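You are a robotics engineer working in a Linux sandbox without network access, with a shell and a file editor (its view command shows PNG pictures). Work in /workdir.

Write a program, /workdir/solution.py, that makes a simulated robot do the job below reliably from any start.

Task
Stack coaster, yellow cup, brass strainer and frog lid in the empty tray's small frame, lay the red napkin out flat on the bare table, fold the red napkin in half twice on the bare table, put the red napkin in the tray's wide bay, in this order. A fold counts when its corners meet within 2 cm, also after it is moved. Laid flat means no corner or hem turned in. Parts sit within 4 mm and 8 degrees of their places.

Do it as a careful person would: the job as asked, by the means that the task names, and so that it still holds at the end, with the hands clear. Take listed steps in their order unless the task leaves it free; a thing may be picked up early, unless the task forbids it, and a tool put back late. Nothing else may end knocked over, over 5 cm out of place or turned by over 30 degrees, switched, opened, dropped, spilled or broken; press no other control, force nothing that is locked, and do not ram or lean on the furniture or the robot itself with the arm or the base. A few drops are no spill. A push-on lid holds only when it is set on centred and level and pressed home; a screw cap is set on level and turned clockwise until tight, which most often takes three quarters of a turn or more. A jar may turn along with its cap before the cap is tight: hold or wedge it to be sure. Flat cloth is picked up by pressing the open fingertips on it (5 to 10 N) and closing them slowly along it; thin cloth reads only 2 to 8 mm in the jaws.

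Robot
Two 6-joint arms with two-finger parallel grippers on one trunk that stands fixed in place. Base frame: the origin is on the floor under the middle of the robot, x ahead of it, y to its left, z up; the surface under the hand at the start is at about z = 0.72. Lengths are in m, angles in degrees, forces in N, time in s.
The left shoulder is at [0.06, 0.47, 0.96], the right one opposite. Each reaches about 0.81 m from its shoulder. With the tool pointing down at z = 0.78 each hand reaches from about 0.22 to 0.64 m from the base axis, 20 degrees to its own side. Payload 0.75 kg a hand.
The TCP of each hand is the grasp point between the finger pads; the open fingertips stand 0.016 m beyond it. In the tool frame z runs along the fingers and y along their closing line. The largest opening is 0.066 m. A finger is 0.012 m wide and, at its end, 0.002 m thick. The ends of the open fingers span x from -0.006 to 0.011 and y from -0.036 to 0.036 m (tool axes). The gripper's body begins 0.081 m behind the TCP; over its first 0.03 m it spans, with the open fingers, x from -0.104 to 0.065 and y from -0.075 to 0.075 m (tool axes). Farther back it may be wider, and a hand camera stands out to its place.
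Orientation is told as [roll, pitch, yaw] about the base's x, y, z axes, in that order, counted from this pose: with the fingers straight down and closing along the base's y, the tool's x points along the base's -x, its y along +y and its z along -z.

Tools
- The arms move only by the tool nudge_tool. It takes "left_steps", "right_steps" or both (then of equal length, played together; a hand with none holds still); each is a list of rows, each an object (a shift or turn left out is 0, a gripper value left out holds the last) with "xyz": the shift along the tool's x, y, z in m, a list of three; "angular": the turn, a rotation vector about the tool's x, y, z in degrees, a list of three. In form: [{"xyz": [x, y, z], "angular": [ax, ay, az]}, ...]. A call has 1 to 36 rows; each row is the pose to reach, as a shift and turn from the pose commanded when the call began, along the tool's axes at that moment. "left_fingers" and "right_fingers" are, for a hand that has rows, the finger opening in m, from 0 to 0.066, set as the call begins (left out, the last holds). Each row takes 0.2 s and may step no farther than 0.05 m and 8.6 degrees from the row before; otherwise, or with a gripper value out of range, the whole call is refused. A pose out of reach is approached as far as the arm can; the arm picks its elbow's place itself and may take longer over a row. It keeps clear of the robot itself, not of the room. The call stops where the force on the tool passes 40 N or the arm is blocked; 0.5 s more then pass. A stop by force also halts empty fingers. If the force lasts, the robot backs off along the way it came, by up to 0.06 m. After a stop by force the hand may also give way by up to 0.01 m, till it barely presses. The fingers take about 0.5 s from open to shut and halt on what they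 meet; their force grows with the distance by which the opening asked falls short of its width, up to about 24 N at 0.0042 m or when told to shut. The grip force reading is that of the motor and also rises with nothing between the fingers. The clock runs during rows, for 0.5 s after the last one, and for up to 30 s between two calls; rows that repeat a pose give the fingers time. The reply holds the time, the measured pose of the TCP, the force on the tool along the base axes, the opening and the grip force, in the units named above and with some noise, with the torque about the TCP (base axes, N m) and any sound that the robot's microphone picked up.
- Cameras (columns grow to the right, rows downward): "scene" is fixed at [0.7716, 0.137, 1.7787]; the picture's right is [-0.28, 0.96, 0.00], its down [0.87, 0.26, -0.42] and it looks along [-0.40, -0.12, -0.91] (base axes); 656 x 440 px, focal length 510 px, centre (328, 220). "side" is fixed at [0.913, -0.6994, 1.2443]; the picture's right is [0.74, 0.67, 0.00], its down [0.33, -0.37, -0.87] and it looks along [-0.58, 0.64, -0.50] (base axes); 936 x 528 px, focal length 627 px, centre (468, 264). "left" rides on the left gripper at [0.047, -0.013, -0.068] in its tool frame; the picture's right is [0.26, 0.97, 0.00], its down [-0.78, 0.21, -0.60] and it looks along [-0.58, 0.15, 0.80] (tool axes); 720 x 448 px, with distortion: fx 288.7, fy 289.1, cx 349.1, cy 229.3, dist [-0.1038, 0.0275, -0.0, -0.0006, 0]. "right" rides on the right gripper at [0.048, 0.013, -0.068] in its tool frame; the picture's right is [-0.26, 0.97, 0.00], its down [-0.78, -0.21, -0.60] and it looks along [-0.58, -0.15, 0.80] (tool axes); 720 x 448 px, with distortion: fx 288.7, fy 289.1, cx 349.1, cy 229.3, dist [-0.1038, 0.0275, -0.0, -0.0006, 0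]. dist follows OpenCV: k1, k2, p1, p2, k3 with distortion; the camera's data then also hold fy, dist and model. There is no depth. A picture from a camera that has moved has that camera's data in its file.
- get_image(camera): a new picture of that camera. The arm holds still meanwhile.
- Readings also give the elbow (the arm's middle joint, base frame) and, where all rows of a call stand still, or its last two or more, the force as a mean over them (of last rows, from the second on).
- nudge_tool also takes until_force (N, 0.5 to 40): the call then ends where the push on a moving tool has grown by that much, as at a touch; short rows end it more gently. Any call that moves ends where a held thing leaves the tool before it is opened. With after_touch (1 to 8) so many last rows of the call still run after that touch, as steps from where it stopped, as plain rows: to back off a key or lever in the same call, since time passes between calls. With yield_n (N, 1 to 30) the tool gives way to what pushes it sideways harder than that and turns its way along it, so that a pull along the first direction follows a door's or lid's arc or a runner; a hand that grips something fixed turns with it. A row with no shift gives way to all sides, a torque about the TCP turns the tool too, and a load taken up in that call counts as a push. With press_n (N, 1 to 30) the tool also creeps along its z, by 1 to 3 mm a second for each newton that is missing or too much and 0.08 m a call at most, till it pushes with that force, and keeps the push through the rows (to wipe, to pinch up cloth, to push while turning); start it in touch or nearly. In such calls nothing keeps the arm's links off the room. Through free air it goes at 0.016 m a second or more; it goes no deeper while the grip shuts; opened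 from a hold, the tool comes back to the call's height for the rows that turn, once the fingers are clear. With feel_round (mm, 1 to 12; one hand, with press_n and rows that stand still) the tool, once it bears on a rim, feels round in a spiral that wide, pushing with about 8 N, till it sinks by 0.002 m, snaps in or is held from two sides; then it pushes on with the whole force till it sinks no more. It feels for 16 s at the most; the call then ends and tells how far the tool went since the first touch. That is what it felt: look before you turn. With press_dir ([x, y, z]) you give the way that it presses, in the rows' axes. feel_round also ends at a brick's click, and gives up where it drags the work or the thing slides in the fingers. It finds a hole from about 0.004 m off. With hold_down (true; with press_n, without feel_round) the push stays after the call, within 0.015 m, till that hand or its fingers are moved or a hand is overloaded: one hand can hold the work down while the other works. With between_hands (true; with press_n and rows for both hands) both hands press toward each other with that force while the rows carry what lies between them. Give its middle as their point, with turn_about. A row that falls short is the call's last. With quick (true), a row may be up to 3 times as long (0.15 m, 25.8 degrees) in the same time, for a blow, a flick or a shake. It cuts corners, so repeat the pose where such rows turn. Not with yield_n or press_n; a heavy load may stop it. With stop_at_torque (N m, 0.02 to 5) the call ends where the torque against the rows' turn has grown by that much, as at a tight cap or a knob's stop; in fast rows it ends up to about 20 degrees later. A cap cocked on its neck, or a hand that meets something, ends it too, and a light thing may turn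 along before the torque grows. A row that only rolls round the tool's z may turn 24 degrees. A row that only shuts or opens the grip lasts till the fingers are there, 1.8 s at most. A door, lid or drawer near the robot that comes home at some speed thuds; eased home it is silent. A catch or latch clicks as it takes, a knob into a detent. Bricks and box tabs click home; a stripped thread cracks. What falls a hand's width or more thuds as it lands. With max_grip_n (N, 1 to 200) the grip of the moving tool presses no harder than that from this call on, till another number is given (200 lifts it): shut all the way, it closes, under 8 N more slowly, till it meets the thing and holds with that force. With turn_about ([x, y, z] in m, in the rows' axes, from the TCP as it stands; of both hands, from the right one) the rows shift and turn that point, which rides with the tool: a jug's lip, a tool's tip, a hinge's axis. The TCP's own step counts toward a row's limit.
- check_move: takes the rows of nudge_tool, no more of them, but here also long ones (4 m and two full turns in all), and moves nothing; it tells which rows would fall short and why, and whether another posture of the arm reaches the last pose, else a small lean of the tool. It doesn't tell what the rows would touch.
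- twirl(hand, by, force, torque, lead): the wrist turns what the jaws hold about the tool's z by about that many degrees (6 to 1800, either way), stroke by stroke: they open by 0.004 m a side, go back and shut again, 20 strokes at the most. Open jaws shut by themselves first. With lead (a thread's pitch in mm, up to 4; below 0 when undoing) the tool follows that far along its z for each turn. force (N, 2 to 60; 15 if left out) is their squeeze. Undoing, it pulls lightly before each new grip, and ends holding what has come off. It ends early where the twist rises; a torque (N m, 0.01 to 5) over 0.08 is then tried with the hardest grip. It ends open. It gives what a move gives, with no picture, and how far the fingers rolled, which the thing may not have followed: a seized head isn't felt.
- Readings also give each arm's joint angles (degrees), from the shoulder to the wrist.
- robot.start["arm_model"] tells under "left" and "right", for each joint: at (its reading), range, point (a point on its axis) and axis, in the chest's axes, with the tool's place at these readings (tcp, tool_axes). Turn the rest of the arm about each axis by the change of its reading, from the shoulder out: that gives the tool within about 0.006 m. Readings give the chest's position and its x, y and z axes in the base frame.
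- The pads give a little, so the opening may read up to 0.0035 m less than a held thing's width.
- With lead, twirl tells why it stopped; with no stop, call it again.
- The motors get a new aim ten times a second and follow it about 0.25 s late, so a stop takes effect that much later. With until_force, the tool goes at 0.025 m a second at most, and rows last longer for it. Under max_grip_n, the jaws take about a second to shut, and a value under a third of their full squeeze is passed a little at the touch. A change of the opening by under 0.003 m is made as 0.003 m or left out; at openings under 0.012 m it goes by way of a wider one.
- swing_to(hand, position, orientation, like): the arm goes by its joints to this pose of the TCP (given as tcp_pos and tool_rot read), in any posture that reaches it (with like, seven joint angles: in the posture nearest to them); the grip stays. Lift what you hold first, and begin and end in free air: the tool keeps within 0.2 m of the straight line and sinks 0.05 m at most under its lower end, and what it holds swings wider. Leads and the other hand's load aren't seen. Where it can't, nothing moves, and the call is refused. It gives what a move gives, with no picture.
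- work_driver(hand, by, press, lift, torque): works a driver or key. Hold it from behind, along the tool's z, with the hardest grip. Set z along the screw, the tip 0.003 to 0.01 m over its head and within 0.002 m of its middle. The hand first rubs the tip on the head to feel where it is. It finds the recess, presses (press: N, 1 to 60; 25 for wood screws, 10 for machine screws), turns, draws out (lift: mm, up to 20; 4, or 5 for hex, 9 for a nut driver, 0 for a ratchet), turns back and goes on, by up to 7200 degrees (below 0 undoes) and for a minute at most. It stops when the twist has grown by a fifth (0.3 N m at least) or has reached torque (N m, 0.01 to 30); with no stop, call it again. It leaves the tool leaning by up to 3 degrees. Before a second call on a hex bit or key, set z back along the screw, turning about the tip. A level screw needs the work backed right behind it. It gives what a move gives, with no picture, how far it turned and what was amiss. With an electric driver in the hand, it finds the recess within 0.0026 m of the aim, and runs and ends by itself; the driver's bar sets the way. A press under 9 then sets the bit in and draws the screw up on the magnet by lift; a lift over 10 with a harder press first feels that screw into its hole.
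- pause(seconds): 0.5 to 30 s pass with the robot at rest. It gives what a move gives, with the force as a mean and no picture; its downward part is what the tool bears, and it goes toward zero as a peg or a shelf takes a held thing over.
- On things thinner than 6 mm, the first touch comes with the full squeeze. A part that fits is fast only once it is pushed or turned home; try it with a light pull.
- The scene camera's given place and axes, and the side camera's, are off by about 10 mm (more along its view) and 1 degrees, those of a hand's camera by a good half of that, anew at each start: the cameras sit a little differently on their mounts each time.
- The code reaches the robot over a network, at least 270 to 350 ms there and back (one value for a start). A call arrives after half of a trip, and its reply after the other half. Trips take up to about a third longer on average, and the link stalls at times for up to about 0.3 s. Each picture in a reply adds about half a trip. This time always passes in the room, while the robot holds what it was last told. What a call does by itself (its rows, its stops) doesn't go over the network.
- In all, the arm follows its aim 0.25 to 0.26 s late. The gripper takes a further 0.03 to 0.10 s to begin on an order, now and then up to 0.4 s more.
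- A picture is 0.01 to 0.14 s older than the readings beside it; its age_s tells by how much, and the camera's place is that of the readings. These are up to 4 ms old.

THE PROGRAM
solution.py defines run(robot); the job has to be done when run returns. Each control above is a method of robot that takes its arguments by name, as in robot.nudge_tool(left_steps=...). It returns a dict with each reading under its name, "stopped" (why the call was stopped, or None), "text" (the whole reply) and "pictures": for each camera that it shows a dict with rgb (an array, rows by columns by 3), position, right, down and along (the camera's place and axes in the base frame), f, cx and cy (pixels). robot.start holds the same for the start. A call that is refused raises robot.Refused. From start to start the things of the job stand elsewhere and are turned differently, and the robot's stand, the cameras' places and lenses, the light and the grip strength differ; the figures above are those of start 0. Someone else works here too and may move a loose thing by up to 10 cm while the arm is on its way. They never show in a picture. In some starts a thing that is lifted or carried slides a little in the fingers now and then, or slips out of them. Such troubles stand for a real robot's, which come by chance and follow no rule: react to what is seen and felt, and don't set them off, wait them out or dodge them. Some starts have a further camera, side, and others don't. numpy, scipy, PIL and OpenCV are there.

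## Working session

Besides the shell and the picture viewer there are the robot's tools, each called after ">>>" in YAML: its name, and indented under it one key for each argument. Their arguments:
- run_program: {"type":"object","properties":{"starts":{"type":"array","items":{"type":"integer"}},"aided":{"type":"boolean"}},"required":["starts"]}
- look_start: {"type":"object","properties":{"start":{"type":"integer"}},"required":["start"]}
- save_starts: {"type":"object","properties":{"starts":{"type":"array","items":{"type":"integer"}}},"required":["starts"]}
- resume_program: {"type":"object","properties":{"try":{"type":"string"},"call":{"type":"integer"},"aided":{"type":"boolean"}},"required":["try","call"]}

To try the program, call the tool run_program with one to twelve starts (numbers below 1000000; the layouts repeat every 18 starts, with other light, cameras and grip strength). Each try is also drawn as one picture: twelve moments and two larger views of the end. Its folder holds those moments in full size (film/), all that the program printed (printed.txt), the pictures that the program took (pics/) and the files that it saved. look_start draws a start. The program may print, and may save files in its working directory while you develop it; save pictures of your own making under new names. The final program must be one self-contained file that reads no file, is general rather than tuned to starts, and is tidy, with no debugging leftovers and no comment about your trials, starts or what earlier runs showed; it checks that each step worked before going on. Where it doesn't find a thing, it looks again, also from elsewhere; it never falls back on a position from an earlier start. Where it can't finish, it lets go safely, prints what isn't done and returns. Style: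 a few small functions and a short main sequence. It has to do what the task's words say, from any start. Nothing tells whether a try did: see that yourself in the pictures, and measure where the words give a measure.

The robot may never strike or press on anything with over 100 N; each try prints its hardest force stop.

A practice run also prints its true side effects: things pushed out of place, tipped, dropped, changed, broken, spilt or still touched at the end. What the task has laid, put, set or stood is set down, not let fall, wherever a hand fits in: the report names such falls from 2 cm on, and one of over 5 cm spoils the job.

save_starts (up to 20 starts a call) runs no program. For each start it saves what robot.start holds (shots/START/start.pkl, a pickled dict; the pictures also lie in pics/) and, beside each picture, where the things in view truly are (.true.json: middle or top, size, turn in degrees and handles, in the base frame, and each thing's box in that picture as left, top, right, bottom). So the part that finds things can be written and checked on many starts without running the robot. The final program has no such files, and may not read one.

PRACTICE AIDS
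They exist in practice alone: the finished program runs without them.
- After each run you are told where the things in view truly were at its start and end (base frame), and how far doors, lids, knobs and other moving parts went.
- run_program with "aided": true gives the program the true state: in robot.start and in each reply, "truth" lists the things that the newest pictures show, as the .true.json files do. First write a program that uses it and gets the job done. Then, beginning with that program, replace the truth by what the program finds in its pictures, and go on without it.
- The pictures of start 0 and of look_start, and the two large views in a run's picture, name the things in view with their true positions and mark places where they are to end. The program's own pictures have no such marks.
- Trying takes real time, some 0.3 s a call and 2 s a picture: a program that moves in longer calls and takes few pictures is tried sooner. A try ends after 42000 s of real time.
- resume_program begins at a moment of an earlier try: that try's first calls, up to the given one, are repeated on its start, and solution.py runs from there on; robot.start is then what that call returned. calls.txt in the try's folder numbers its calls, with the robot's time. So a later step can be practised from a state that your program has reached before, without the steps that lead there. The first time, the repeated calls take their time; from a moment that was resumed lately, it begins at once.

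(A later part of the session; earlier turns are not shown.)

```bash
cd /workdir && cat src/a_base.py src/b1_room.py src/b2_robot.py
```

```text
"""Stacks a guest tea set in its tray, then lays out, folds and stows the napkin.

The scene camera finds things and checks each step; the hand cameras calibrate the arms
and measure close up. A hand's pose is that of the point between its fingertips.
Lengths are in metres and angles in degrees unless a comment says otherwise.
"""
import copy
from collections import namedtuple
from contextlib import suppress
from functools import partial

import cv2
import numpy as np
from scipy import ndimage
from scipy.optimize import least_squares
from scipy.spatial.transform import Rotation

TABLE = 0.72                 # height of the table top
TIP = 0.016                  # fingertips beyond the TCP
OPEN = 0.066                 # largest finger opening
UP = np.array([0.0, 0.0, 1.0])


class Trouble(Exception):
    """A step that could not be done."""


# ---------------------------------------------------------------- geometry

def turn(vector):
    """Rotation matrix of a rotation vector in radians."""
    return cv2.Rodrigues(np.asarray(vector, float))[0]


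def frame(rotation=np.eye(3), position=(0, 0, 0)):
    pose = np.eye(4)
    pose[:3, :3], pose[:3, 3] = rotation, position
    return pose


def level(position, yaw=0.0):
    return frame(turn(UP * np.radians(yaw)), position)


def hand_pose(tip, yaw=0.0, lean=0.0):
    """Fingers down, closing across the heading yaw and leaning toward it."""
    return level(tip, yaw) @ frame(turn([0, -np.radians(lean), 0]) @ np.diag([-1.0, 1, -1]))


def aimed(target, yaw, lean, away):
    """A hand pose at a distance from the target, which then shows clear of the fingers in its camera."""
    return hand_pose(target, yaw, lean) @ frame(position=[0.3 * away - 0.014, 0, -away])


def shifted(pose, by):
    return frame(position=by) @ pose


def nudged(pose, change):
    """The pose after a shift and a turn (radians) about its own origin."""
    return frame(turn(change[3:]) @ pose[:3, :3], pose[:3, 3] + change[:3])


def apply(pose, points):
    return np.asarray(points) @ pose[:3, :3].T + pose[:3, 3]


def gap(a, b):
    """Shift and rotation vector (radians) from pose a to pose b, in base axes."""
    return b[:3, 3] - a[:3, 3], Rotation.from_matrix(b[:3, :3] @ a[:3, :3].T).as_rotvec()


def between(a, b, share):
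    shift, spin = gap(a, b)
    return frame(turn(spin * share) @ a[:3, :3], a[:3, 3] + shift * share)


def norm(v):
    return np.linalg.norm(v, axis=-1)


def dot(a, b):
    return np.sum(a * b, axis=-1)


def unit(v):
    return v / (norm(v)[..., None] + 1e-12)


def heading(v):
    return np.degrees(np.arctan2(v[1], v[0]))


def toward(yaw):
    return np.array([np.cos(np.radians(yaw)), np.sin(np.radians(yaw)), 0.0])


def wrap(angle, period=360):
    return (angle + period / 2) % period - period / 2


def at_height(point, height):
    return np.array([point[0], point[1], TABLE + height])


# ---------------------------------------------------------------- keeping clear

def hand_balls():
    """Balls that enclose a hand, fingers first: x, y, z and radius in its frame, and the side it opens to."""
    fingers = [(0, side * r / 2, -back, r, side) for back, r in ((.03, .009), (.055, .015), (.08, .021))
               for side in (-1, 1)]
    rail = [(x, y, -.11, .017, 0) for x in (-.015, .015) for y in (-.06, -.03, 0, .03, .06)]
    camera = [(x, y, -.093, .016, 0) for x in (.04, .053) for y in (-.012, .012)]
    rest = [(-.05, 0, -.125, .025, 0), (-.085, 0, -.125, .028, 0), (-.085, 0, -.15, .025, 0),
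            (0, 0, -.15, .04, 0), (0, 0, -.19, .04, 0)]
    return np.array(fingers + rail + camera + rest)


class Room:
    """What the arms must keep clear of, and how far poses fail to."""

    BALLS = hand_balls()
    RADII = np.r_[BALLS[:, 3], [.04] * 5]
    MARGIN = 0.007

    def __init__(self):
        self.boxes, self.edge = {}, None
        self.put("platform", [-.04, 0, .81], [.218, .62, .05])

    def put(self, name, middle, half, yaw=0.0):
        self.boxes[name] = (level(middle, yaw), np.array(half))

    def top_near(self, point, radius):
        """The height of the tallest thing on the table within a radius of a point."""
        return max([TABLE] + [pose[2, 3] + half[2] for pose, half in self.boxes.values() if norm(
            np.maximum(np.abs((point - pose[:3, 3]) @ pose[:3, :2]) - half[:2], 0)) <= radius])

    def bare(self, points, margin):
        """Whether all points lie on the bare table, with a margin to its edge and to the things on it."""
        return all(point[0] > self.edge + margin and self.top_near(point, margin) == TABLE for point in points)

    def arm_strain(self, arm, poses, width):
        """For a stack of poses: the centres of the arm's balls, and by how much each limit is passed."""
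        elbow, wrist, angles = arm.posture(poses)
        local = self.BALLS[:, :3] + np.outer(self.BALLS[:, 4], [0, width / 2, 0])
        hand = np.einsum("nij,kj->nki", poses[:, :3, :3], local) + poses[:, None, :3, 3]
        balls = np.hstack([hand, wrist[:, None] + (elbow - wrist)[:, None] * np.linspace(0, 1, 5)[:, None]])
        span = norm(wrist - arm.shoulder)[:, None]
        down, aside = angles[:, 1:2] * np.cos(np.radians(angles[:, :1])), angles[:, 1:2] * np.sin(np.radians(angles[:, :1]))
        over = [span - 0.57, 0.2 - span, (np.abs(angles[:, 1:]) - [118, 162]) / 500, (29 - down - np.hypot(aside, 10)) / 500,
                (TABLE + self.MARGIN + self.RADII - balls[..., 2])[:, 6:]]
        for pose, half in self.boxes.values():
            beyond = np.abs((balls - pose[:3, 3]) @ pose[:3, :3]) - half
            over.append(self.RADII + self.MARGIN - norm(np.maximum(beyond, 0)) - np.minimum(beyond.max(-1), 0))
        return balls, np.hstack(over)

    def strain(self, poses, widths):
        """By how much each limit is passed, for stacks of poses of one or both arms."""
        parts = [self.arm_strain(arm, poses[arm], widths[arm]) for arm in poses]
        over = [part[1] for part in parts]
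        if len(parts) == 2:
            apart = norm(parts[0][0][:, :, None] - parts[1][0][:, None]) - self.RADII - self.RADII[:, None]
            over.append(1.5 * self.MARGIN - apart.min(-1))
        return np.maximum(np.hstack(over), 0)

    def ease(self, goals, widths, give, change=None):
        """Poses near the goals that pass no limit, the change that leads to them and the strain left.

        give tells, for each arm that may yield, how readily it does: the shift, then the turns
        about its heading, its closing line and the vertical.
        """
        scale = np.concatenate([np.r_[[g[0]] * 3, np.radians(g[1:])] for g in give.values()])
        last = np.zeros(len(scale)) if change is None else change
        change, probes = last, np.vstack([np.zeros(len(scale)), np.eye(len(scale)) * 0.01])

        def varied(changes):
            poses = {arm: np.repeat(goal[None], len(changes), 0) for arm, goal in goals.items()}
            for arm, part in zip(give, np.split(changes * scale, len(give), 1)):
                axes = level([0, 0, 0], heading(goals[arm][:3, 1]) - 90)[:3, :3]
                tilt, spin = (Rotation.from_rotvec(part[:, 3:] * share @ axes.T) for share in ([1, 1, 0], [0, 0, 1]))
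                poses[arm][:, :3, :3] = (spin * tilt).as_matrix() @ goals[arm][:3, :3]
                poses[arm][:, :3, 3] += part[:, :3]
            return poses

        for count in range(30):
            over = self.strain(varied(change + probes), widths) / 0.001
            slope = (over[1:] - over[0]) / 0.01
            step = np.linalg.solve(slope @ slope.T + np.eye(len(scale)), -slope @ over[0] - change + 0.5 * last)
            if norm(step) < 0.01:
                break
            change = change + step / max(1, norm(step) / (0.5 * 0.85 ** count))
        poses = varied(change[None])
        return {arm: poses[arm][0] for arm in give}, change, self.strain(poses, widths).max()


# ---------------------------------------------------------------- the robot

# How readily a hand yields, as Room.ease takes it.
FREE = (0.01, 15, 15, 15)    # empty, in the air
HELD = (0, 15, 20, 15)       # with cloth in its fingers
LEVEL = (0, 0, 15, 4)        # both fingertips at one height


class Arm:
    """Kinematics of one arm, with its lag and the errors that its readings do not show."""

    JOINTS = [0, 1, 3, 4, 5, 6]
    # Spread of the errors: joint zeros (radians), base shift, camera shift and turn.
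    SPREAD = np.array([.012, .008, .008, .04, .04, .05] + [.006] * 3 + [.004] * 3 + [.008] * 3)
    # How far friction lets each joint trail its command.
    PLAY = np.radians([.15, .65, .42, .1, .12, .1])

    def __init__(self, side, start):
        model, chest = start["arm_model"][side], np.array(start["chest position"])
        self.side = side
        self.zero = np.radians(model["at"])[self.JOINTS]
        self.limits = np.radians(model["range"])[self.JOINTS]
        self.points = np.array(model["point"])[self.JOINTS] + chest
        self.axes = unit(np.array(model["axis"])[self.JOINTS])
        tool = Rotation.from_matrix(np.array(model["tool_axes"]).T).as_matrix()
        self.tool = frame(tool, model["tcp"] + chest) @ frame(position=UP * TIP)
        self.shoulder = self.points[1]
        self.error, self.wood = np.zeros(len(self.SPREAD)), None
        self.floor = 0.0             # how high the fingertips seem to be when they touch the table
        self.note(start)
        self.play = np.zeros(6)
        self.take_stock()

    def note(self, reply):
        angles = Rotation.from_euler("xyz", reply[self.side + "_tool_rot"], degrees=True)
        tcp = frame(angles.as_matrix() @ np.diag([-1.0, 1, -1]), reply[self.side + "_tcp_pos"])
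        self.read = tcp @ frame(position=UP * TIP)
        self.joints = self.solve(self.read, np.radians(reply[self.side + "_joint angles"])[self.JOINTS])[0]
        self.width = reply[self.side + "_grip_width"]

    def take_stock(self):
        """Counts what the hand has missed so far as done, so that the next move makes up for it."""
        self.sent = self.chain(self.joints + self.play)[0]

    def chain(self, joints):
        """The hand's pose, and a point and the axis of each joint."""
        pose, points, axes = np.eye(4), [], []
        for point, axis, angle in zip(self.points, self.axes, joints - self.zero):
            points.append(apply(pose, point))
            axes.append(pose[:3, :3] @ axis)
            spin = turn(axis * angle)
            pose = pose @ frame(spin, point - spin @ point)
        return pose @ self.tool, np.array(points), np.array(axes)

    def solve(self, pose, joints):
        """Joint angles near the given ones for a pose, and how far they miss it."""
        for _ in range(25):
            now, points, axes = self.chain(joints)
            miss = np.concatenate(gap(now, pose))
            if norm(miss) < 2e-5:
                break
            slope = np.hstack([np.cross(axes, now[:3, 3] - points), axes]).T
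            step = slope.T @ np.linalg.solve(slope @ slope.T + 1e-4 * np.eye(6), miss)
            joints = np.clip(joints + step / max(1, 2 * norm(step)), *self.limits.T)
        return joints, norm(miss)

    def posture(self, poses):
        """For a stack of hand poses: elbows, wrists, and the wrist's swing, bend and roll in degrees."""
        fingers = poses[:, :3, 2]
        wrist = poses[:, :3, 3] - 0.216 * fingers
        span = norm(wrist - self.shoulder)[:, None]
        out = (wrist - self.shoulder) / span
        hinge = unit(np.cross(UP, out))
        along = (span ** 2 + 0.306 ** 2 - 0.3 ** 2) / (2 * span)
        elbow = self.shoulder + out * along + np.cross(out, hinge) * np.sqrt(np.maximum(0.306 ** 2 - along ** 2, 0))
        fore = unit(wrist - elbow)
        axis = unit(np.cross(fore, fingers))
        swing, roll, flat = (np.arctan2(dot(np.cross(a, b), about), dot(a, b)) for a, b, about in (
            (hinge, axis, fore), (axis, poses[:, :3, 1], fingers), (hinge, poses[:, :3, 1], fingers)))
        bend = np.arccos(np.clip(dot(fore, fingers), -1, 1))
        return elbow, wrist, np.degrees([swing, bend, flat + wrap(roll - flat, 2 * np.pi)]).T

    def halfway(self, a, b):
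        """A pose between two, on the way round that the wrist can roll."""
        outward = np.array([heading(pose[:3, 3] - self.shoulder) for pose in (a, b)])
        first, last = outward + wrap([heading(pose[:3, 1]) - 90 for pose in (a, b)] - outward)
        half = np.r_[0, 0, 0, UP * np.radians(last - first) / 2]
        return between(nudged(a, half), nudged(b, -half), 0.5)

    def true_pose(self, joints, error):
        return shifted(self.chain(joints + error[:6])[0], error[6:9])

    @property
    def pose(self):
        return self.true_pose(self.joints, self.error)

    @property
    def tip(self):
        return self.pose[:3, 3]

    def pressing(self, force):
        """The options that make a call press straight down."""
        return {"press_n": force, "press_dir": (-self.pose[2, :3]).tolist()}

    def outline(self):
        """Centres and radii of balls that cover the whole arm."""
        elbow, wrist, _ = self.posture(self.pose[None])
        links = np.vstack([np.linspace(wrist[0], elbow[0], 12), np.linspace(elbow[0], self.shoulder, 10)])
        hand = Room.BALLS[:, :3] + np.outer(Room.BALLS[:, 4], [0, self.width / 2, 0])
        tips = [(0, side * self.width / 2, -back) for side in (-1, 1) for back in (.005, .017, .042)]
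        return (np.vstack([apply(self.pose, np.vstack([hand, tips])), links]),
                np.r_[Room.BALLS[:, 3], [.005, .007, .012] * 2, [.03] * 12, [.045] * 10])

    def lead(self, poses):
        """Commands that take the hand truly through the poses, each with the joints' share of play."""
        joints, anchor, play, last, out = self.joints, self.joints, self.play, self.sent, []
        for pose in poses:
            joints = self.solve(shifted(pose, -self.error[6:9]), joints + self.error[:6])[0] - self.error[:6]
            moved = np.abs(joints - anchor) > 0.001
            play = np.where(moved, self.PLAY * np.sign(joints - anchor), play)
            anchor = np.where(moved, joints, anchor)
            command = self.chain(anchor + play)[0]
            shift, spin = gap(last, command)
            last = between(last, command, 1 / max(1, norm(shift) / 0.046, norm(spin) / 0.11))
            out.append((last, play))
        return out

    def row(self, command):
        """The step from the last command to this one, as nudge_tool takes it."""
        step = frame(position=UP * TIP) @ np.linalg.inv(self.sent) @ command @ frame(position=-UP * TIP)
        return {"xyz": step[:3, 3].tolist(),
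                "angular": Rotation.from_matrix(step[:3, :3]).as_rotvec(degrees=True).tolist()}


class Rig:
    """Both arms and the cameras."""

    def __init__(self, robot):
        self.robot = robot
        self.left, self.right = Arm("left", robot.start), Arm("right", robot.start)
        self.arms = (self.left, self.right)
        self.room, self.stand = Room(), Stand()

    def look(self, arm=None):
        """A new picture from a hand's camera, or else from the scene camera."""
        mount = arm or self.stand
        picture = self.robot.get_image(camera=mount.side)["pictures"][mount.side]
        return View(picture, mount, [other for other in self.arms if other is not arm])

    def ease(self, stations, give, grip=None, alone=False):
        """The stations, changed so as to keep clear and in reach, and the worst strain that is left."""
        eased, change, worst = [], None, 0.0
        widths = {arm: arm.width if grip is None or arm not in stations[0] else grip for arm in self.arms}
        for goals in stations:
            others = {} if alone else now(self.arms)
            poses, change, strain = self.room.ease({**others, **goals}, widths, {arm: give for arm in goals}, change)
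            eased.append(poses)
            worst = max(worst, strain)
        return eased, worst

    def steer(self, *stations, give=HELD, **options):
        """A move on which the hands turn aside as far as they must, and pass by a station that stops them."""
        way = fill([now(stations[0]), *stations], 0.04, 12)
        way, strain = self.ease(way, give, options.get("grip"))
        if strain > Room.MARGIN:
            raise Trouble("no clear way for the arms")
        for attempt in range(3):
            if self.move(*way, **options):
                return True
            reached = np.argmin([sum(norm(arm.tip - goal[:3, 3]) for arm, goal in goals.items()) for goals in way])
            way = way[reached + 2:] or way[-1:]
        return False

    def travel(self, goals, over=0.13, give=FREE, speed=0.17, **options):
        """Takes the hands up to a height over the table, across and down to their goals."""
        def raised(pose):
            return shifted(pose, UP * max(0, TABLE + over - pose[2, 3]))

        first, last = ({arm: raised(poses[arm]) for arm in goals} for poses in (now(goals), goals))
        halfway = {arm: arm.halfway(first[arm], last[arm]) for arm in goals}
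        return self.steer(first, halfway, last, goals, give=give, speed=speed, **options)

    def move(self, *stations, speed=0.14, grip=None, free=True, **options):
        """Takes the hands through stations, each a pose for every moving arm. True unless stopped.

        What a free move misses, the next one makes up for; not so where a touch may hold it back.
        """
        arms = list(stations[0])
        dense = fill([now(arms), *stations], 0.2 * speed, 5.0)
        plans = {arm: arm.lead([station[arm] for station in dense]) for arm in arms}
        for first in range(0, len(dense), 27):
            part = {arm: plan[first:first + 27] for arm, plan in plans.items()}
            if not self.send({arm: [arm.row(pose) for pose, _ in plan] for arm, plan in part.items()}, grip, options):
                return False
            for arm, plan in part.items():
                arm.sent, arm.play = plan[-1]
        for arm in arms:
            if free:
                arm.take_stock()
        return True

    def send(self, rows, grip, options):
        call = dict(options)
        for arm in rows:
            call[arm.side + "_steps"] = rows[arm]
            if grip is not None:
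                call[arm.side + "_fingers"] = float(grip)
        try:
            reply = self.robot.nudge_tool(**call)
        except self.robot.Refused as refusal:
            raise Trouble(f"a move was refused ({refusal})")
        short = bool(reply["stopped"]) or "out of reach" in reply["text"]
        for arm in self.arms:
            arm.note(reply)
            if arm in rows and (short or "press_n" in options):
                arm.take_stock()
        return not short

    def lower(self, goals, hover=0.005, within=0.0012, point=(0, 0, 0)):
        """Stops over the goals to correct what a point of the hand misses, then goes down. False if held up."""
        def off(arm):
            return norm(apply(arm.pose - goals[arm], point)[:2]) > within

        if not self.move(lifted(goals, hover), speed=0.045):
            return False
        for _ in range(4):
            if arms := list(filter(off, goals)):
                self.move({arm: shifted(goals[arm], UP * (arm.tip[2] - goals[arm][2, 3] - .0005)) for arm in arms})
        return self.move(goals, speed=0.02, free=False) and all(arm.tip[2] < goals[arm][2, 3] + .004 for arm in goals)

    def stay(self, arms, rows=1, grip=None, **options):
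        self.send({arm: [{"xyz": [0, 0, 0]}] * rows for arm in arms}, grip, options)

    def press(self, arm, force, rows, grip=None, **options):
        self.stay([arm], rows, grip, **arm.pressing(force), **options)


def now(arms):
    return {arm: arm.pose for arm in arms}


def lifted(poses, height):
    return {arm: shifted(pose, UP * height) for arm, pose in poses.items()}


def fill(stations, shift, spin):
    """The stations after the first, with more between them so that no step exceeds shift or spin."""
    dense = []
    for last, goals in zip(stations, stations[1:]):
        gaps = [gap(last[arm], goals[arm]) for arm in goals]
        count = max(1, int(np.ceil(max(max(norm(s) / shift, np.degrees(norm(r)) / spin) for s, r in gaps))))
        dense += [{arm: between(last[arm], goals[arm], (k + 1) / count) for arm in goals} for k in range(count)]
    return dense
```

```bash
cd /workdir && cat src/f_cloth.py src/g_lay.py src/i_main.py
```

```text
# ---------------------------------------------------------------- seeing and gripping the napkin

SIDE = 0.268                 # length of a hem as it lies
HOLD = 0.121                 # half the distance between two hands that hold a hem by its corners


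class Outline:
    """The napkin's outline in a square area of a picture, taken to lie at a height over the table."""

    def __init__(self, view, middle, half, height=0.003):
        cell = max(0.0007, half / 280)
        points = grid(middle[:2] - half, middle[:2] + half, cell, height)
        tints, seen = view.from_above(points)
        red = ndimage.binary_opening(seen & (tints[..., 0] - tints[..., 1] > .4))
        rims = cv2.findContours(red.astype(np.uint8), cv2.RETR_EXTERNAL, cv2.CHAIN_APPROX_NONE)[0]
        rim = max(rims, key=cv2.contourArea, default=np.zeros((1, 1, 2), np.int32))
        column, row = rim[:, 0].T
        run = np.r_[0, np.cumsum(norm(np.diff(points[row, column], axis=0)))]
        even = np.searchsorted(run, np.arange(0, run[-1] + 1e-6, 0.001)).clip(0, len(run) - 1)
        self.rim = points[row, column][even]
        self.real = ndimage.binary_erosion(seen, iterations=4)[row, column][even]
        self.area = cv2.contourArea(rim) * cell ** 2
        inside = cv2.fillPoly(np.zeros(red.shape, np.uint8), [rim], 1)
        self.middle = points[inside > 0].mean(0)
        self.inner = points[::4, ::4][ndimage.distance_transform_edt(inside)[::4, ::4] * cell > .026]

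    def tips(self, span=22, widest=125):
        """Its corners anticlockwise, each a point and the heading into the cloth, as judged over span mm of rim."""
        back, ahead = (unit(np.roll(self.rim, step, 0) - self.rim) for step in (span, -span))
        sharp = np.where(np.cross(ahead, back)[:, 2] > 0, dot(back, ahead), -1) + 1e-9 * np.arange(len(back))
        peaks = (sharp == ndimage.maximum_filter1d(sharp, 2 * span, mode="wrap")) & (sharp > np.cos(np.radians(widest)))
        found = []
        for index in np.flatnonzero(peaks & ndimage.minimum_filter1d(self.real, span, mode="wrap")):
            near, inward = np.take(self.rim, index + np.arange(-6, 7), 0, mode="wrap"), back[index] + ahead[index]
            found.append((near[np.argmin(near @ inward)], heading(inward)))
        return found

    def tip_near(self, point, within, **options):
        """The corner that is nearest to a point, or None."""
        near = [tip for tip in self.tips(**options) if norm((tip[0] - point)[:2]) < within]
        return min(near, key=lambda tip: norm((tip[0] - point)[:2]), default=None)

    def farthest(self, corner, way):
        """The point of the rim near a corner that lies farthest along a way; None if that is out of sight."""
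        near = norm((self.rim - corner)[:, :2]) < .045
        index = np.argmax(self.rim @ way + near)
        return self.rim[index] if near[index] and self.real[index] else None

    def fills(self, length, width, slack):
        """Whether it is about a rectangle of this size."""
        size = sorted(cv2.minAreaRect(self.rim[:, :2].astype(np.float32))[1])
        return np.allclose(size, [width, length], atol=slack) and self.area > (.92 - 6 * slack) * size[0] * size[1]

    def corners(self):
        """Its outermost points near left, near right, far right and far left."""
        yaw = wrap(cv2.minAreaRect(self.rim[:, :2].astype(np.float32))[2], 90)
        return np.array([self.rim[np.argmax(self.rim @ toward(yaw + 135 + 90 * k))] for k in range(4)])


def overview(rig, height=0.003):
    """The napkin's outline in the scene picture."""
    return Outline(look_over(rig), np.array([rig.room.edge + .2, TRAY.place[1] - .3]), 0.5, height)


def pinch_pose(tip, inward, bite, yaw, lean):
    """The fingertips on the table either side of a corner, reaching in from its tip as far as the bite."""
    pose = hand_pose([0, 0, 0], yaw, lean)
    end = apply(pose, np.outer(np.linspace(-.006, .011, 18), [1, 0, 0]))
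    low = end[:, 2].min()
    return shifted(pose, at_height(tip + toward(inward) * (bite - max(end[end[:, 2] < low + .003] @ toward(inward))), -low))


def stance(rig, arm, tip, inward, width=0.05, bite=0.023, lean=10, outward=False):
    """What the easiest pinch of a corner costs, and its pose as a function of the corner's place."""
    options = [(2 * abs(turn_) + abs(tilt - lean), inward + 180 * outward + turn_, tilt)
               for turn_ in range(-30, 31, 5) for tilt in range(-20, 51, 5)]
    poses = np.array([pinch_pose(tip, inward, bite, yaw, tilt) for _, yaw, tilt in options])
    over = rig.room.arm_strain(arm, poses, width)[1].max(1)
    brink = poses[:, 0, 3] - np.abs(poses[:, 0, 1]) * width / 2 < rig.room.edge
    costs = np.array([cost for cost, *_ in options]) + 3000 * np.maximum(over + .003, 0) + NO_WAY * (brink | (over > .005))
    return costs.min(), lambda place: pinch_pose(place, inward, bite, *options[costs.argmin()][1:])


def has_cloth(*arms):
    return all(.0006 < arm.width < .012 for arm in arms)


def close_ups(rig, corners, width):
    """Looks at a corner with each hand, and returns where they truly are; None if one is not there."""
    rig.travel({arm: aimed(at_height(tip, 0), yaw, -5, .08) for arm, (tip, yaw) in corners.items()}, over=.1, grip=width)
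    found = {arm: Outline(rig.look(arm), tip, .07).tip_near(tip, .03) for arm, (tip, _) in corners.items()}
    return found if all(found.values()) else None


def sweep(rig, goals, width):
    """Sets the open fingertips on the table and shuts them on the cloth between them."""
    rig.steer(lifted(goals, .03), give=(0.003, 10, 10, 5), grip=width, max_grip_n=200)
    rig.lower(goals, hover=.014, within=.002)
    for arm in goals:
        rig.press(arm, 6, 3)
        arm.floor = np.clip(arm.tip[2] - goals[arm][2, 3] + .001, -.005, .002)
        for force in (6, 4, 3):
            if arm.width > .012:
                rig.press(arm, force, 2, grip=0)
    return has_cloth(*goals)


def pinch_corners(rig, corners):
    """Takes a corner of a single layer in each hand."""
    found = close_ups(rig, {arm: (tip, heading(stance(rig, arm, tip, inward)[1](tip)[:3, 1]) - 90)
                            for arm, (tip, inward) in corners.items()}, 0.05)
    if found is None:
        return False
    plans = {arm: stance(rig, arm, found[arm][0], corners[arm][1]) for arm in found}
    return all(cost < NO_WAY for cost, _ in plans.values()) and sweep(
        rig, {arm: pose(found[arm][0]) for arm, (_, pose) in plans.items()}, 0.05)


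def let_go(rig, arms, width=0.045):
    rig.stay(arms, grip=width)
    rig.steer(lifted(now(arms), .05), give=FREE, speed=0.08)


def hem(rig, site, ahead, height, lean):
    """Both hands holding a hem by its corners, ahead of a point and at a height."""
    return {arm: hand_pose(site + [ahead, HOLD * side, height + arm.floor], -45 * side, lean)
            for arm, side in zip(rig.arms, (1, -1))}


# ---------------------------------------------------------------- laying the napkin out
# Corners that trail over the table come to lie flat. So the hands lay the napkin down toward the robot
# by its near corners; where those are not to be had, they first lay it down the other way round.

# Stations of a held hem on its way down: distance from the end, height, and lean of the hands.
LAY = [(.34, .245, 55), (.205, .21, 35), (.125, .16, 20), (.055, .08, 10), (.012, .025, 10)]


def lane(room, x, half):
    """The lowest and highest y along which a thing of this half width can be drawn over bare table toward x."""
    free = [y for y in np.arange(DISH.place[1], TRAY.place[1], .005)
            if room.bare([at_height([x + ahead, y], 0) for ahead in np.arange(0, SIDE, .02)], 0.005)]
    if len(free) * .005 < SIDE:
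        raise Trouble("there is no room on the table for the napkin")
    half = min(half, (free[-1] - free[0]) / 2)
    return free[0] + half, free[-1] - half


def lay_site(room):
    """Where the middle of the flat napkin's near hem is to lie."""
    x = max(room.edge + .03, .29)
    return at_height([x, np.clip(0, *lane(room, x, SIDE / 2 + .05))], 0)


def cheapest(rig, arm, options, width):
    """Of these poses, each with a cost, the best one that the arm can take. Or None."""
    over = rig.room.arm_strain(arm, np.array([pose for _, pose in options]), width)[1].max(1)
    best = np.argmin([cost for cost, _ in options] + 1e4 * np.maximum(over + .008, 0))
    return options[best][1] if over[best] < .003 else None


def pinch_wad(rig, arm, goal):
    """Presses the open fingertips on the cloth below them and shuts them."""
    rig.lower({arm: goal}, hover=.035, within=.002)
    rig.press(arm, 6, 3)
    rig.press(arm, 6, 1, grip=0)
    return arm.width > .0006


def draw_out(rig, outline, site):
    """Draws the napkin low out of the dish and away from the robot, so that two corners trail flat behind."""
    arm, yaw = rig.right, DISH.yaw + 90
    wad = at_height(outline.middle + toward(yaw - 10) * .043, .008)
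    goal = cheapest(rig, arm, [(abs(turn_) + lean, hand_pose(wad, yaw + turn_, lean))
                               for turn_ in range(-70, 71, 10) for lean in range(0, 41, 5)], .06)
    if goal is None:
        raise Trouble("cannot reach the napkin in the dish")
    rig.travel({arm: shifted(goal, UP * .07)}, grip=.06, max_grip_n=12)
    if still_there(DISH, rig.look(arm)) and pinch_wad(rig, arm, goal):
        far = min(site[0] + .17, .52)
        reach = arm.shoulder[1] + np.sqrt(.69 ** 2 - (far - arm.shoulder[0]) ** 2)
        y = min(TRAY.place[1] - .225, reach, max(DISH.place[1] + .31, site[0] - .31))
        start, bend, end = arm.tip, at_height([site[0] + .075, y], .065), at_height([far, y], .05)
        turned_by = heading(arm.pose[:3, 1]) - 90 - yaw
        way = [(at_height(start, .07), yaw), (at_height(.6 * start + .4 * bend, .08), 95), (bend - [0, .04, 0], 88),
               (bend + [.025, -.01, 0], 70), (end, 50), (at_height(end, .015), 50)]
        rig.steer(*[{arm: hand_pose(tip, heading_ + turned_by, 10)} for tip, heading_ in way], speed=0.1, free=False)
    let_go(rig, [arm])


def far_grips(rig, outline, site):
    """Pinches near the napkin's two far corners, or one pinch where both hands do not fit or reach."""
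    goals = {}
    for arm, side in sorted(zip(rig.arms, (1, -1)), key=lambda hand: -hand[1] * site[1]):
        goal = cheapest(rig, arm, [(lean / 2 - 1000 * point @ toward(55 * side),
                                    hand_pose(at_height(point, .003), heading(point - arm.shoulder) * .8, lean))
                                   for point in [outline.middle, *outline.inner] for lean in (0, 15, 30)], .04)
        if goal is not None and rig.ease([{**goals, arm: goal}], (0, 0, 0, 0), .04)[1] < .003:
            goals[arm] = goal
    if not goals:
        raise Trouble("cannot reach the napkin")
    return goals


def shake_out(rig, outline, site):
    """Lifts the napkin by the top layer of its far side, and lays it down away from the robot."""
    goals = far_grips(rig, outline, site)
    rig.travel(lifted(goals, .06), grip=.04, max_grip_n=200)
    held = [arm for arm, goal in goals.items() if pinch_wad(rig, arm, goal)]
    if len(held) == len(goals):
        half = norm(held[0].tip - held[-1].tip) / 2
        way = [{arm: hand_pose(site + [SIDE - back, half * side, height], -30 * side, 10)
                for arm, side in zip(rig.arms, (1, -1)) if arm in held} for back, height, _ in [(.34, .32, 0), *LAY]]
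        rig.steer(lifted(now(held), .05), speed=0.08)
        rig.steer(lifted(now(held), .2), way[0], give=(0.003, 15, 20, 15), free=False)
        rig.steer(*way[1:], give=(0.003, 15, 20, 15), speed=0.1, free=False)
    let_go(rig, list(goals))


def near_hem(rig, outline):
    """Two neighbouring corners on the near or right side that the left and the right hand can take. Or None."""
    tips = outline.tips(widest=112)
    pairs = [(left, right) for left, right in zip(tips, tips[1:] + tips[:1])
             if -140 < heading(right[0] - left[0]) < -10 and .12 < norm(right[0] - left[0]) < .3
             and rig.room.bare([left[0], right[0]], .012)
             and all(stance(rig, arm, *tip)[0] < NO_WAY for arm, tip in zip(rig.arms, (left, right)))]
    return max(pairs, key=lambda pair: pair[1][0] @ toward(-98), default=None)


def take_in_turn(rig, first, other):
    """Pinches a corner with the right hand, pulls a hem straight by it, and pinches the hem's other end."""
    left, right = rig.arms
    if not pinch_corners(rig, {right: first}):
        return False
    way = heading(right.tip - other[0]) - P.get('swing', 0)
    goal = at_height(other[0] + toward(way) * max(norm(right.tip - other[0]), .235), P.get('lift', .05))
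    rig.steer(lifted(now([right]), .035), {right: hand_pose(goal, way + 135, 10)}, speed=0.08)
    other = Outline(rig.look(), other[0], .16).tip_near(other[0], .1)
    return bool(other) and pinch_corners(rig, {left: (other[0], heading(right.tip - other[0]) + 45)}) and has_cloth(right)


def spread(rig, site):
    """Lifts the napkin by the two held corners and lays it down from its far hem to the site."""
    far = min(LAY[0][0], .67 - site[0])
    rig.steer(lifted(now(rig.arms), .04), speed=0.08)
    rig.steer(hem(rig, site, .08, .15, 10), hem(rig, site, .2, .31, 35), hem(rig, site, far + .005, .30, 55),
              give=(0.003, 15, 20, 15), free=False)
    rig.steer(*[hem(rig, site, min(ahead, far), height, lean) for ahead, height, lean in LAY],
              give=(0.002, 15, 20, 15), speed=0.1, free=False)
    rig.steer(hem(rig, site, .002, .006, 10), speed=0.06, free=False)


def trails_flat(rig, site):
    """Whether the napkin lies stretched out beyond the hands, with both far corners sharp."""
    outline = Outline(rig.look(), site + [SIDE / 2, 0, 0], .22)
    far = [outline.tip_near(site + [.25, side * SIDE / 2, 0], .05, span=16, widest=115) for side in (1, -1)]
    return all(far) and norm(far[0][0] - far[1][0]) > .25 and all(
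        norm(tip - arm.tip) > .236 for (tip, _), arm in zip(far, rig.arms))


def lies_flat(outline, site):
    """Whether the napkin lies flat at the site, with each of its corners sharp."""
    corners = outline.corners()
    sides, diagonals = (norm(corners - np.roll(corners, step, 0)) for step in (1, 2))
    return (all(outline.tip_near(corner, .008, span=16, widest=115) for corner in corners) and outline.area > .064
            and sides.min() > .24 and diagonals.min() > .355 and norm(corners[:2].mean(0) - site) < .05)


def lay_out(rig):
    """Lays the napkin out flat on the bare table."""
    tries = 0
    for attempt in range(10):
        outline, site = overview(rig), lay_site(rig.room)
        if lies_flat(outline, site):
            return
        pair = tries < 2 and near_hem(rig, outline)
        if norm((outline.middle - DISH.place)[:2]) < .06:
            draw_out(rig, overview(rig, .02), site)
        elif pair:
            for _ in range(3 * take_in_turn(rig, *pair[::-1])):
                spread(rig, site)
                if not has_cloth(*rig.arms) or trails_flat(rig, site):
                    break
            let_go(rig, rig.arms)
        else:
            shake_out(rig, outline, site)
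        tries = tries + 1 if pair else 0
    raise Trouble("the napkin does not lie flat")


# ---------------------------------------------------------------- the job

def withdraw(rig):
    """Sets down whatever the hands still hold, and takes them clear."""
    for arm in rig.arms:
        if .0006 < arm.width < .059:
            floor = rig.room.top_near(arm.tip, .03) + .003
            rig.move({arm: shifted(arm.pose, UP * min(0, floor - arm.tip[2]))}, speed=0.04, free=False, until_force=10)
            rig.stay([arm], grip=OPEN)
            rig.move(lifted(now([arm]), .06), speed=0.06)
    park(rig)


def run(robot):
    rig = Rig(robot)
    steps = {"find the things": survey,
             **{f"stack the {part.name}": partial(stack, part=part) for part in PARTS},
             "lay out and fold the napkin": fold_napkin,
             "put the napkin in the tray": stow}
    try:
        for name in list(steps):
            steps[name](rig)
            del steps[name]
    except Trouble as trouble:
        print(f"Not done: {'; '.join(steps)}. Reason: {trouble}.")
        with suppress(Trouble):
            withdraw(rig)
```

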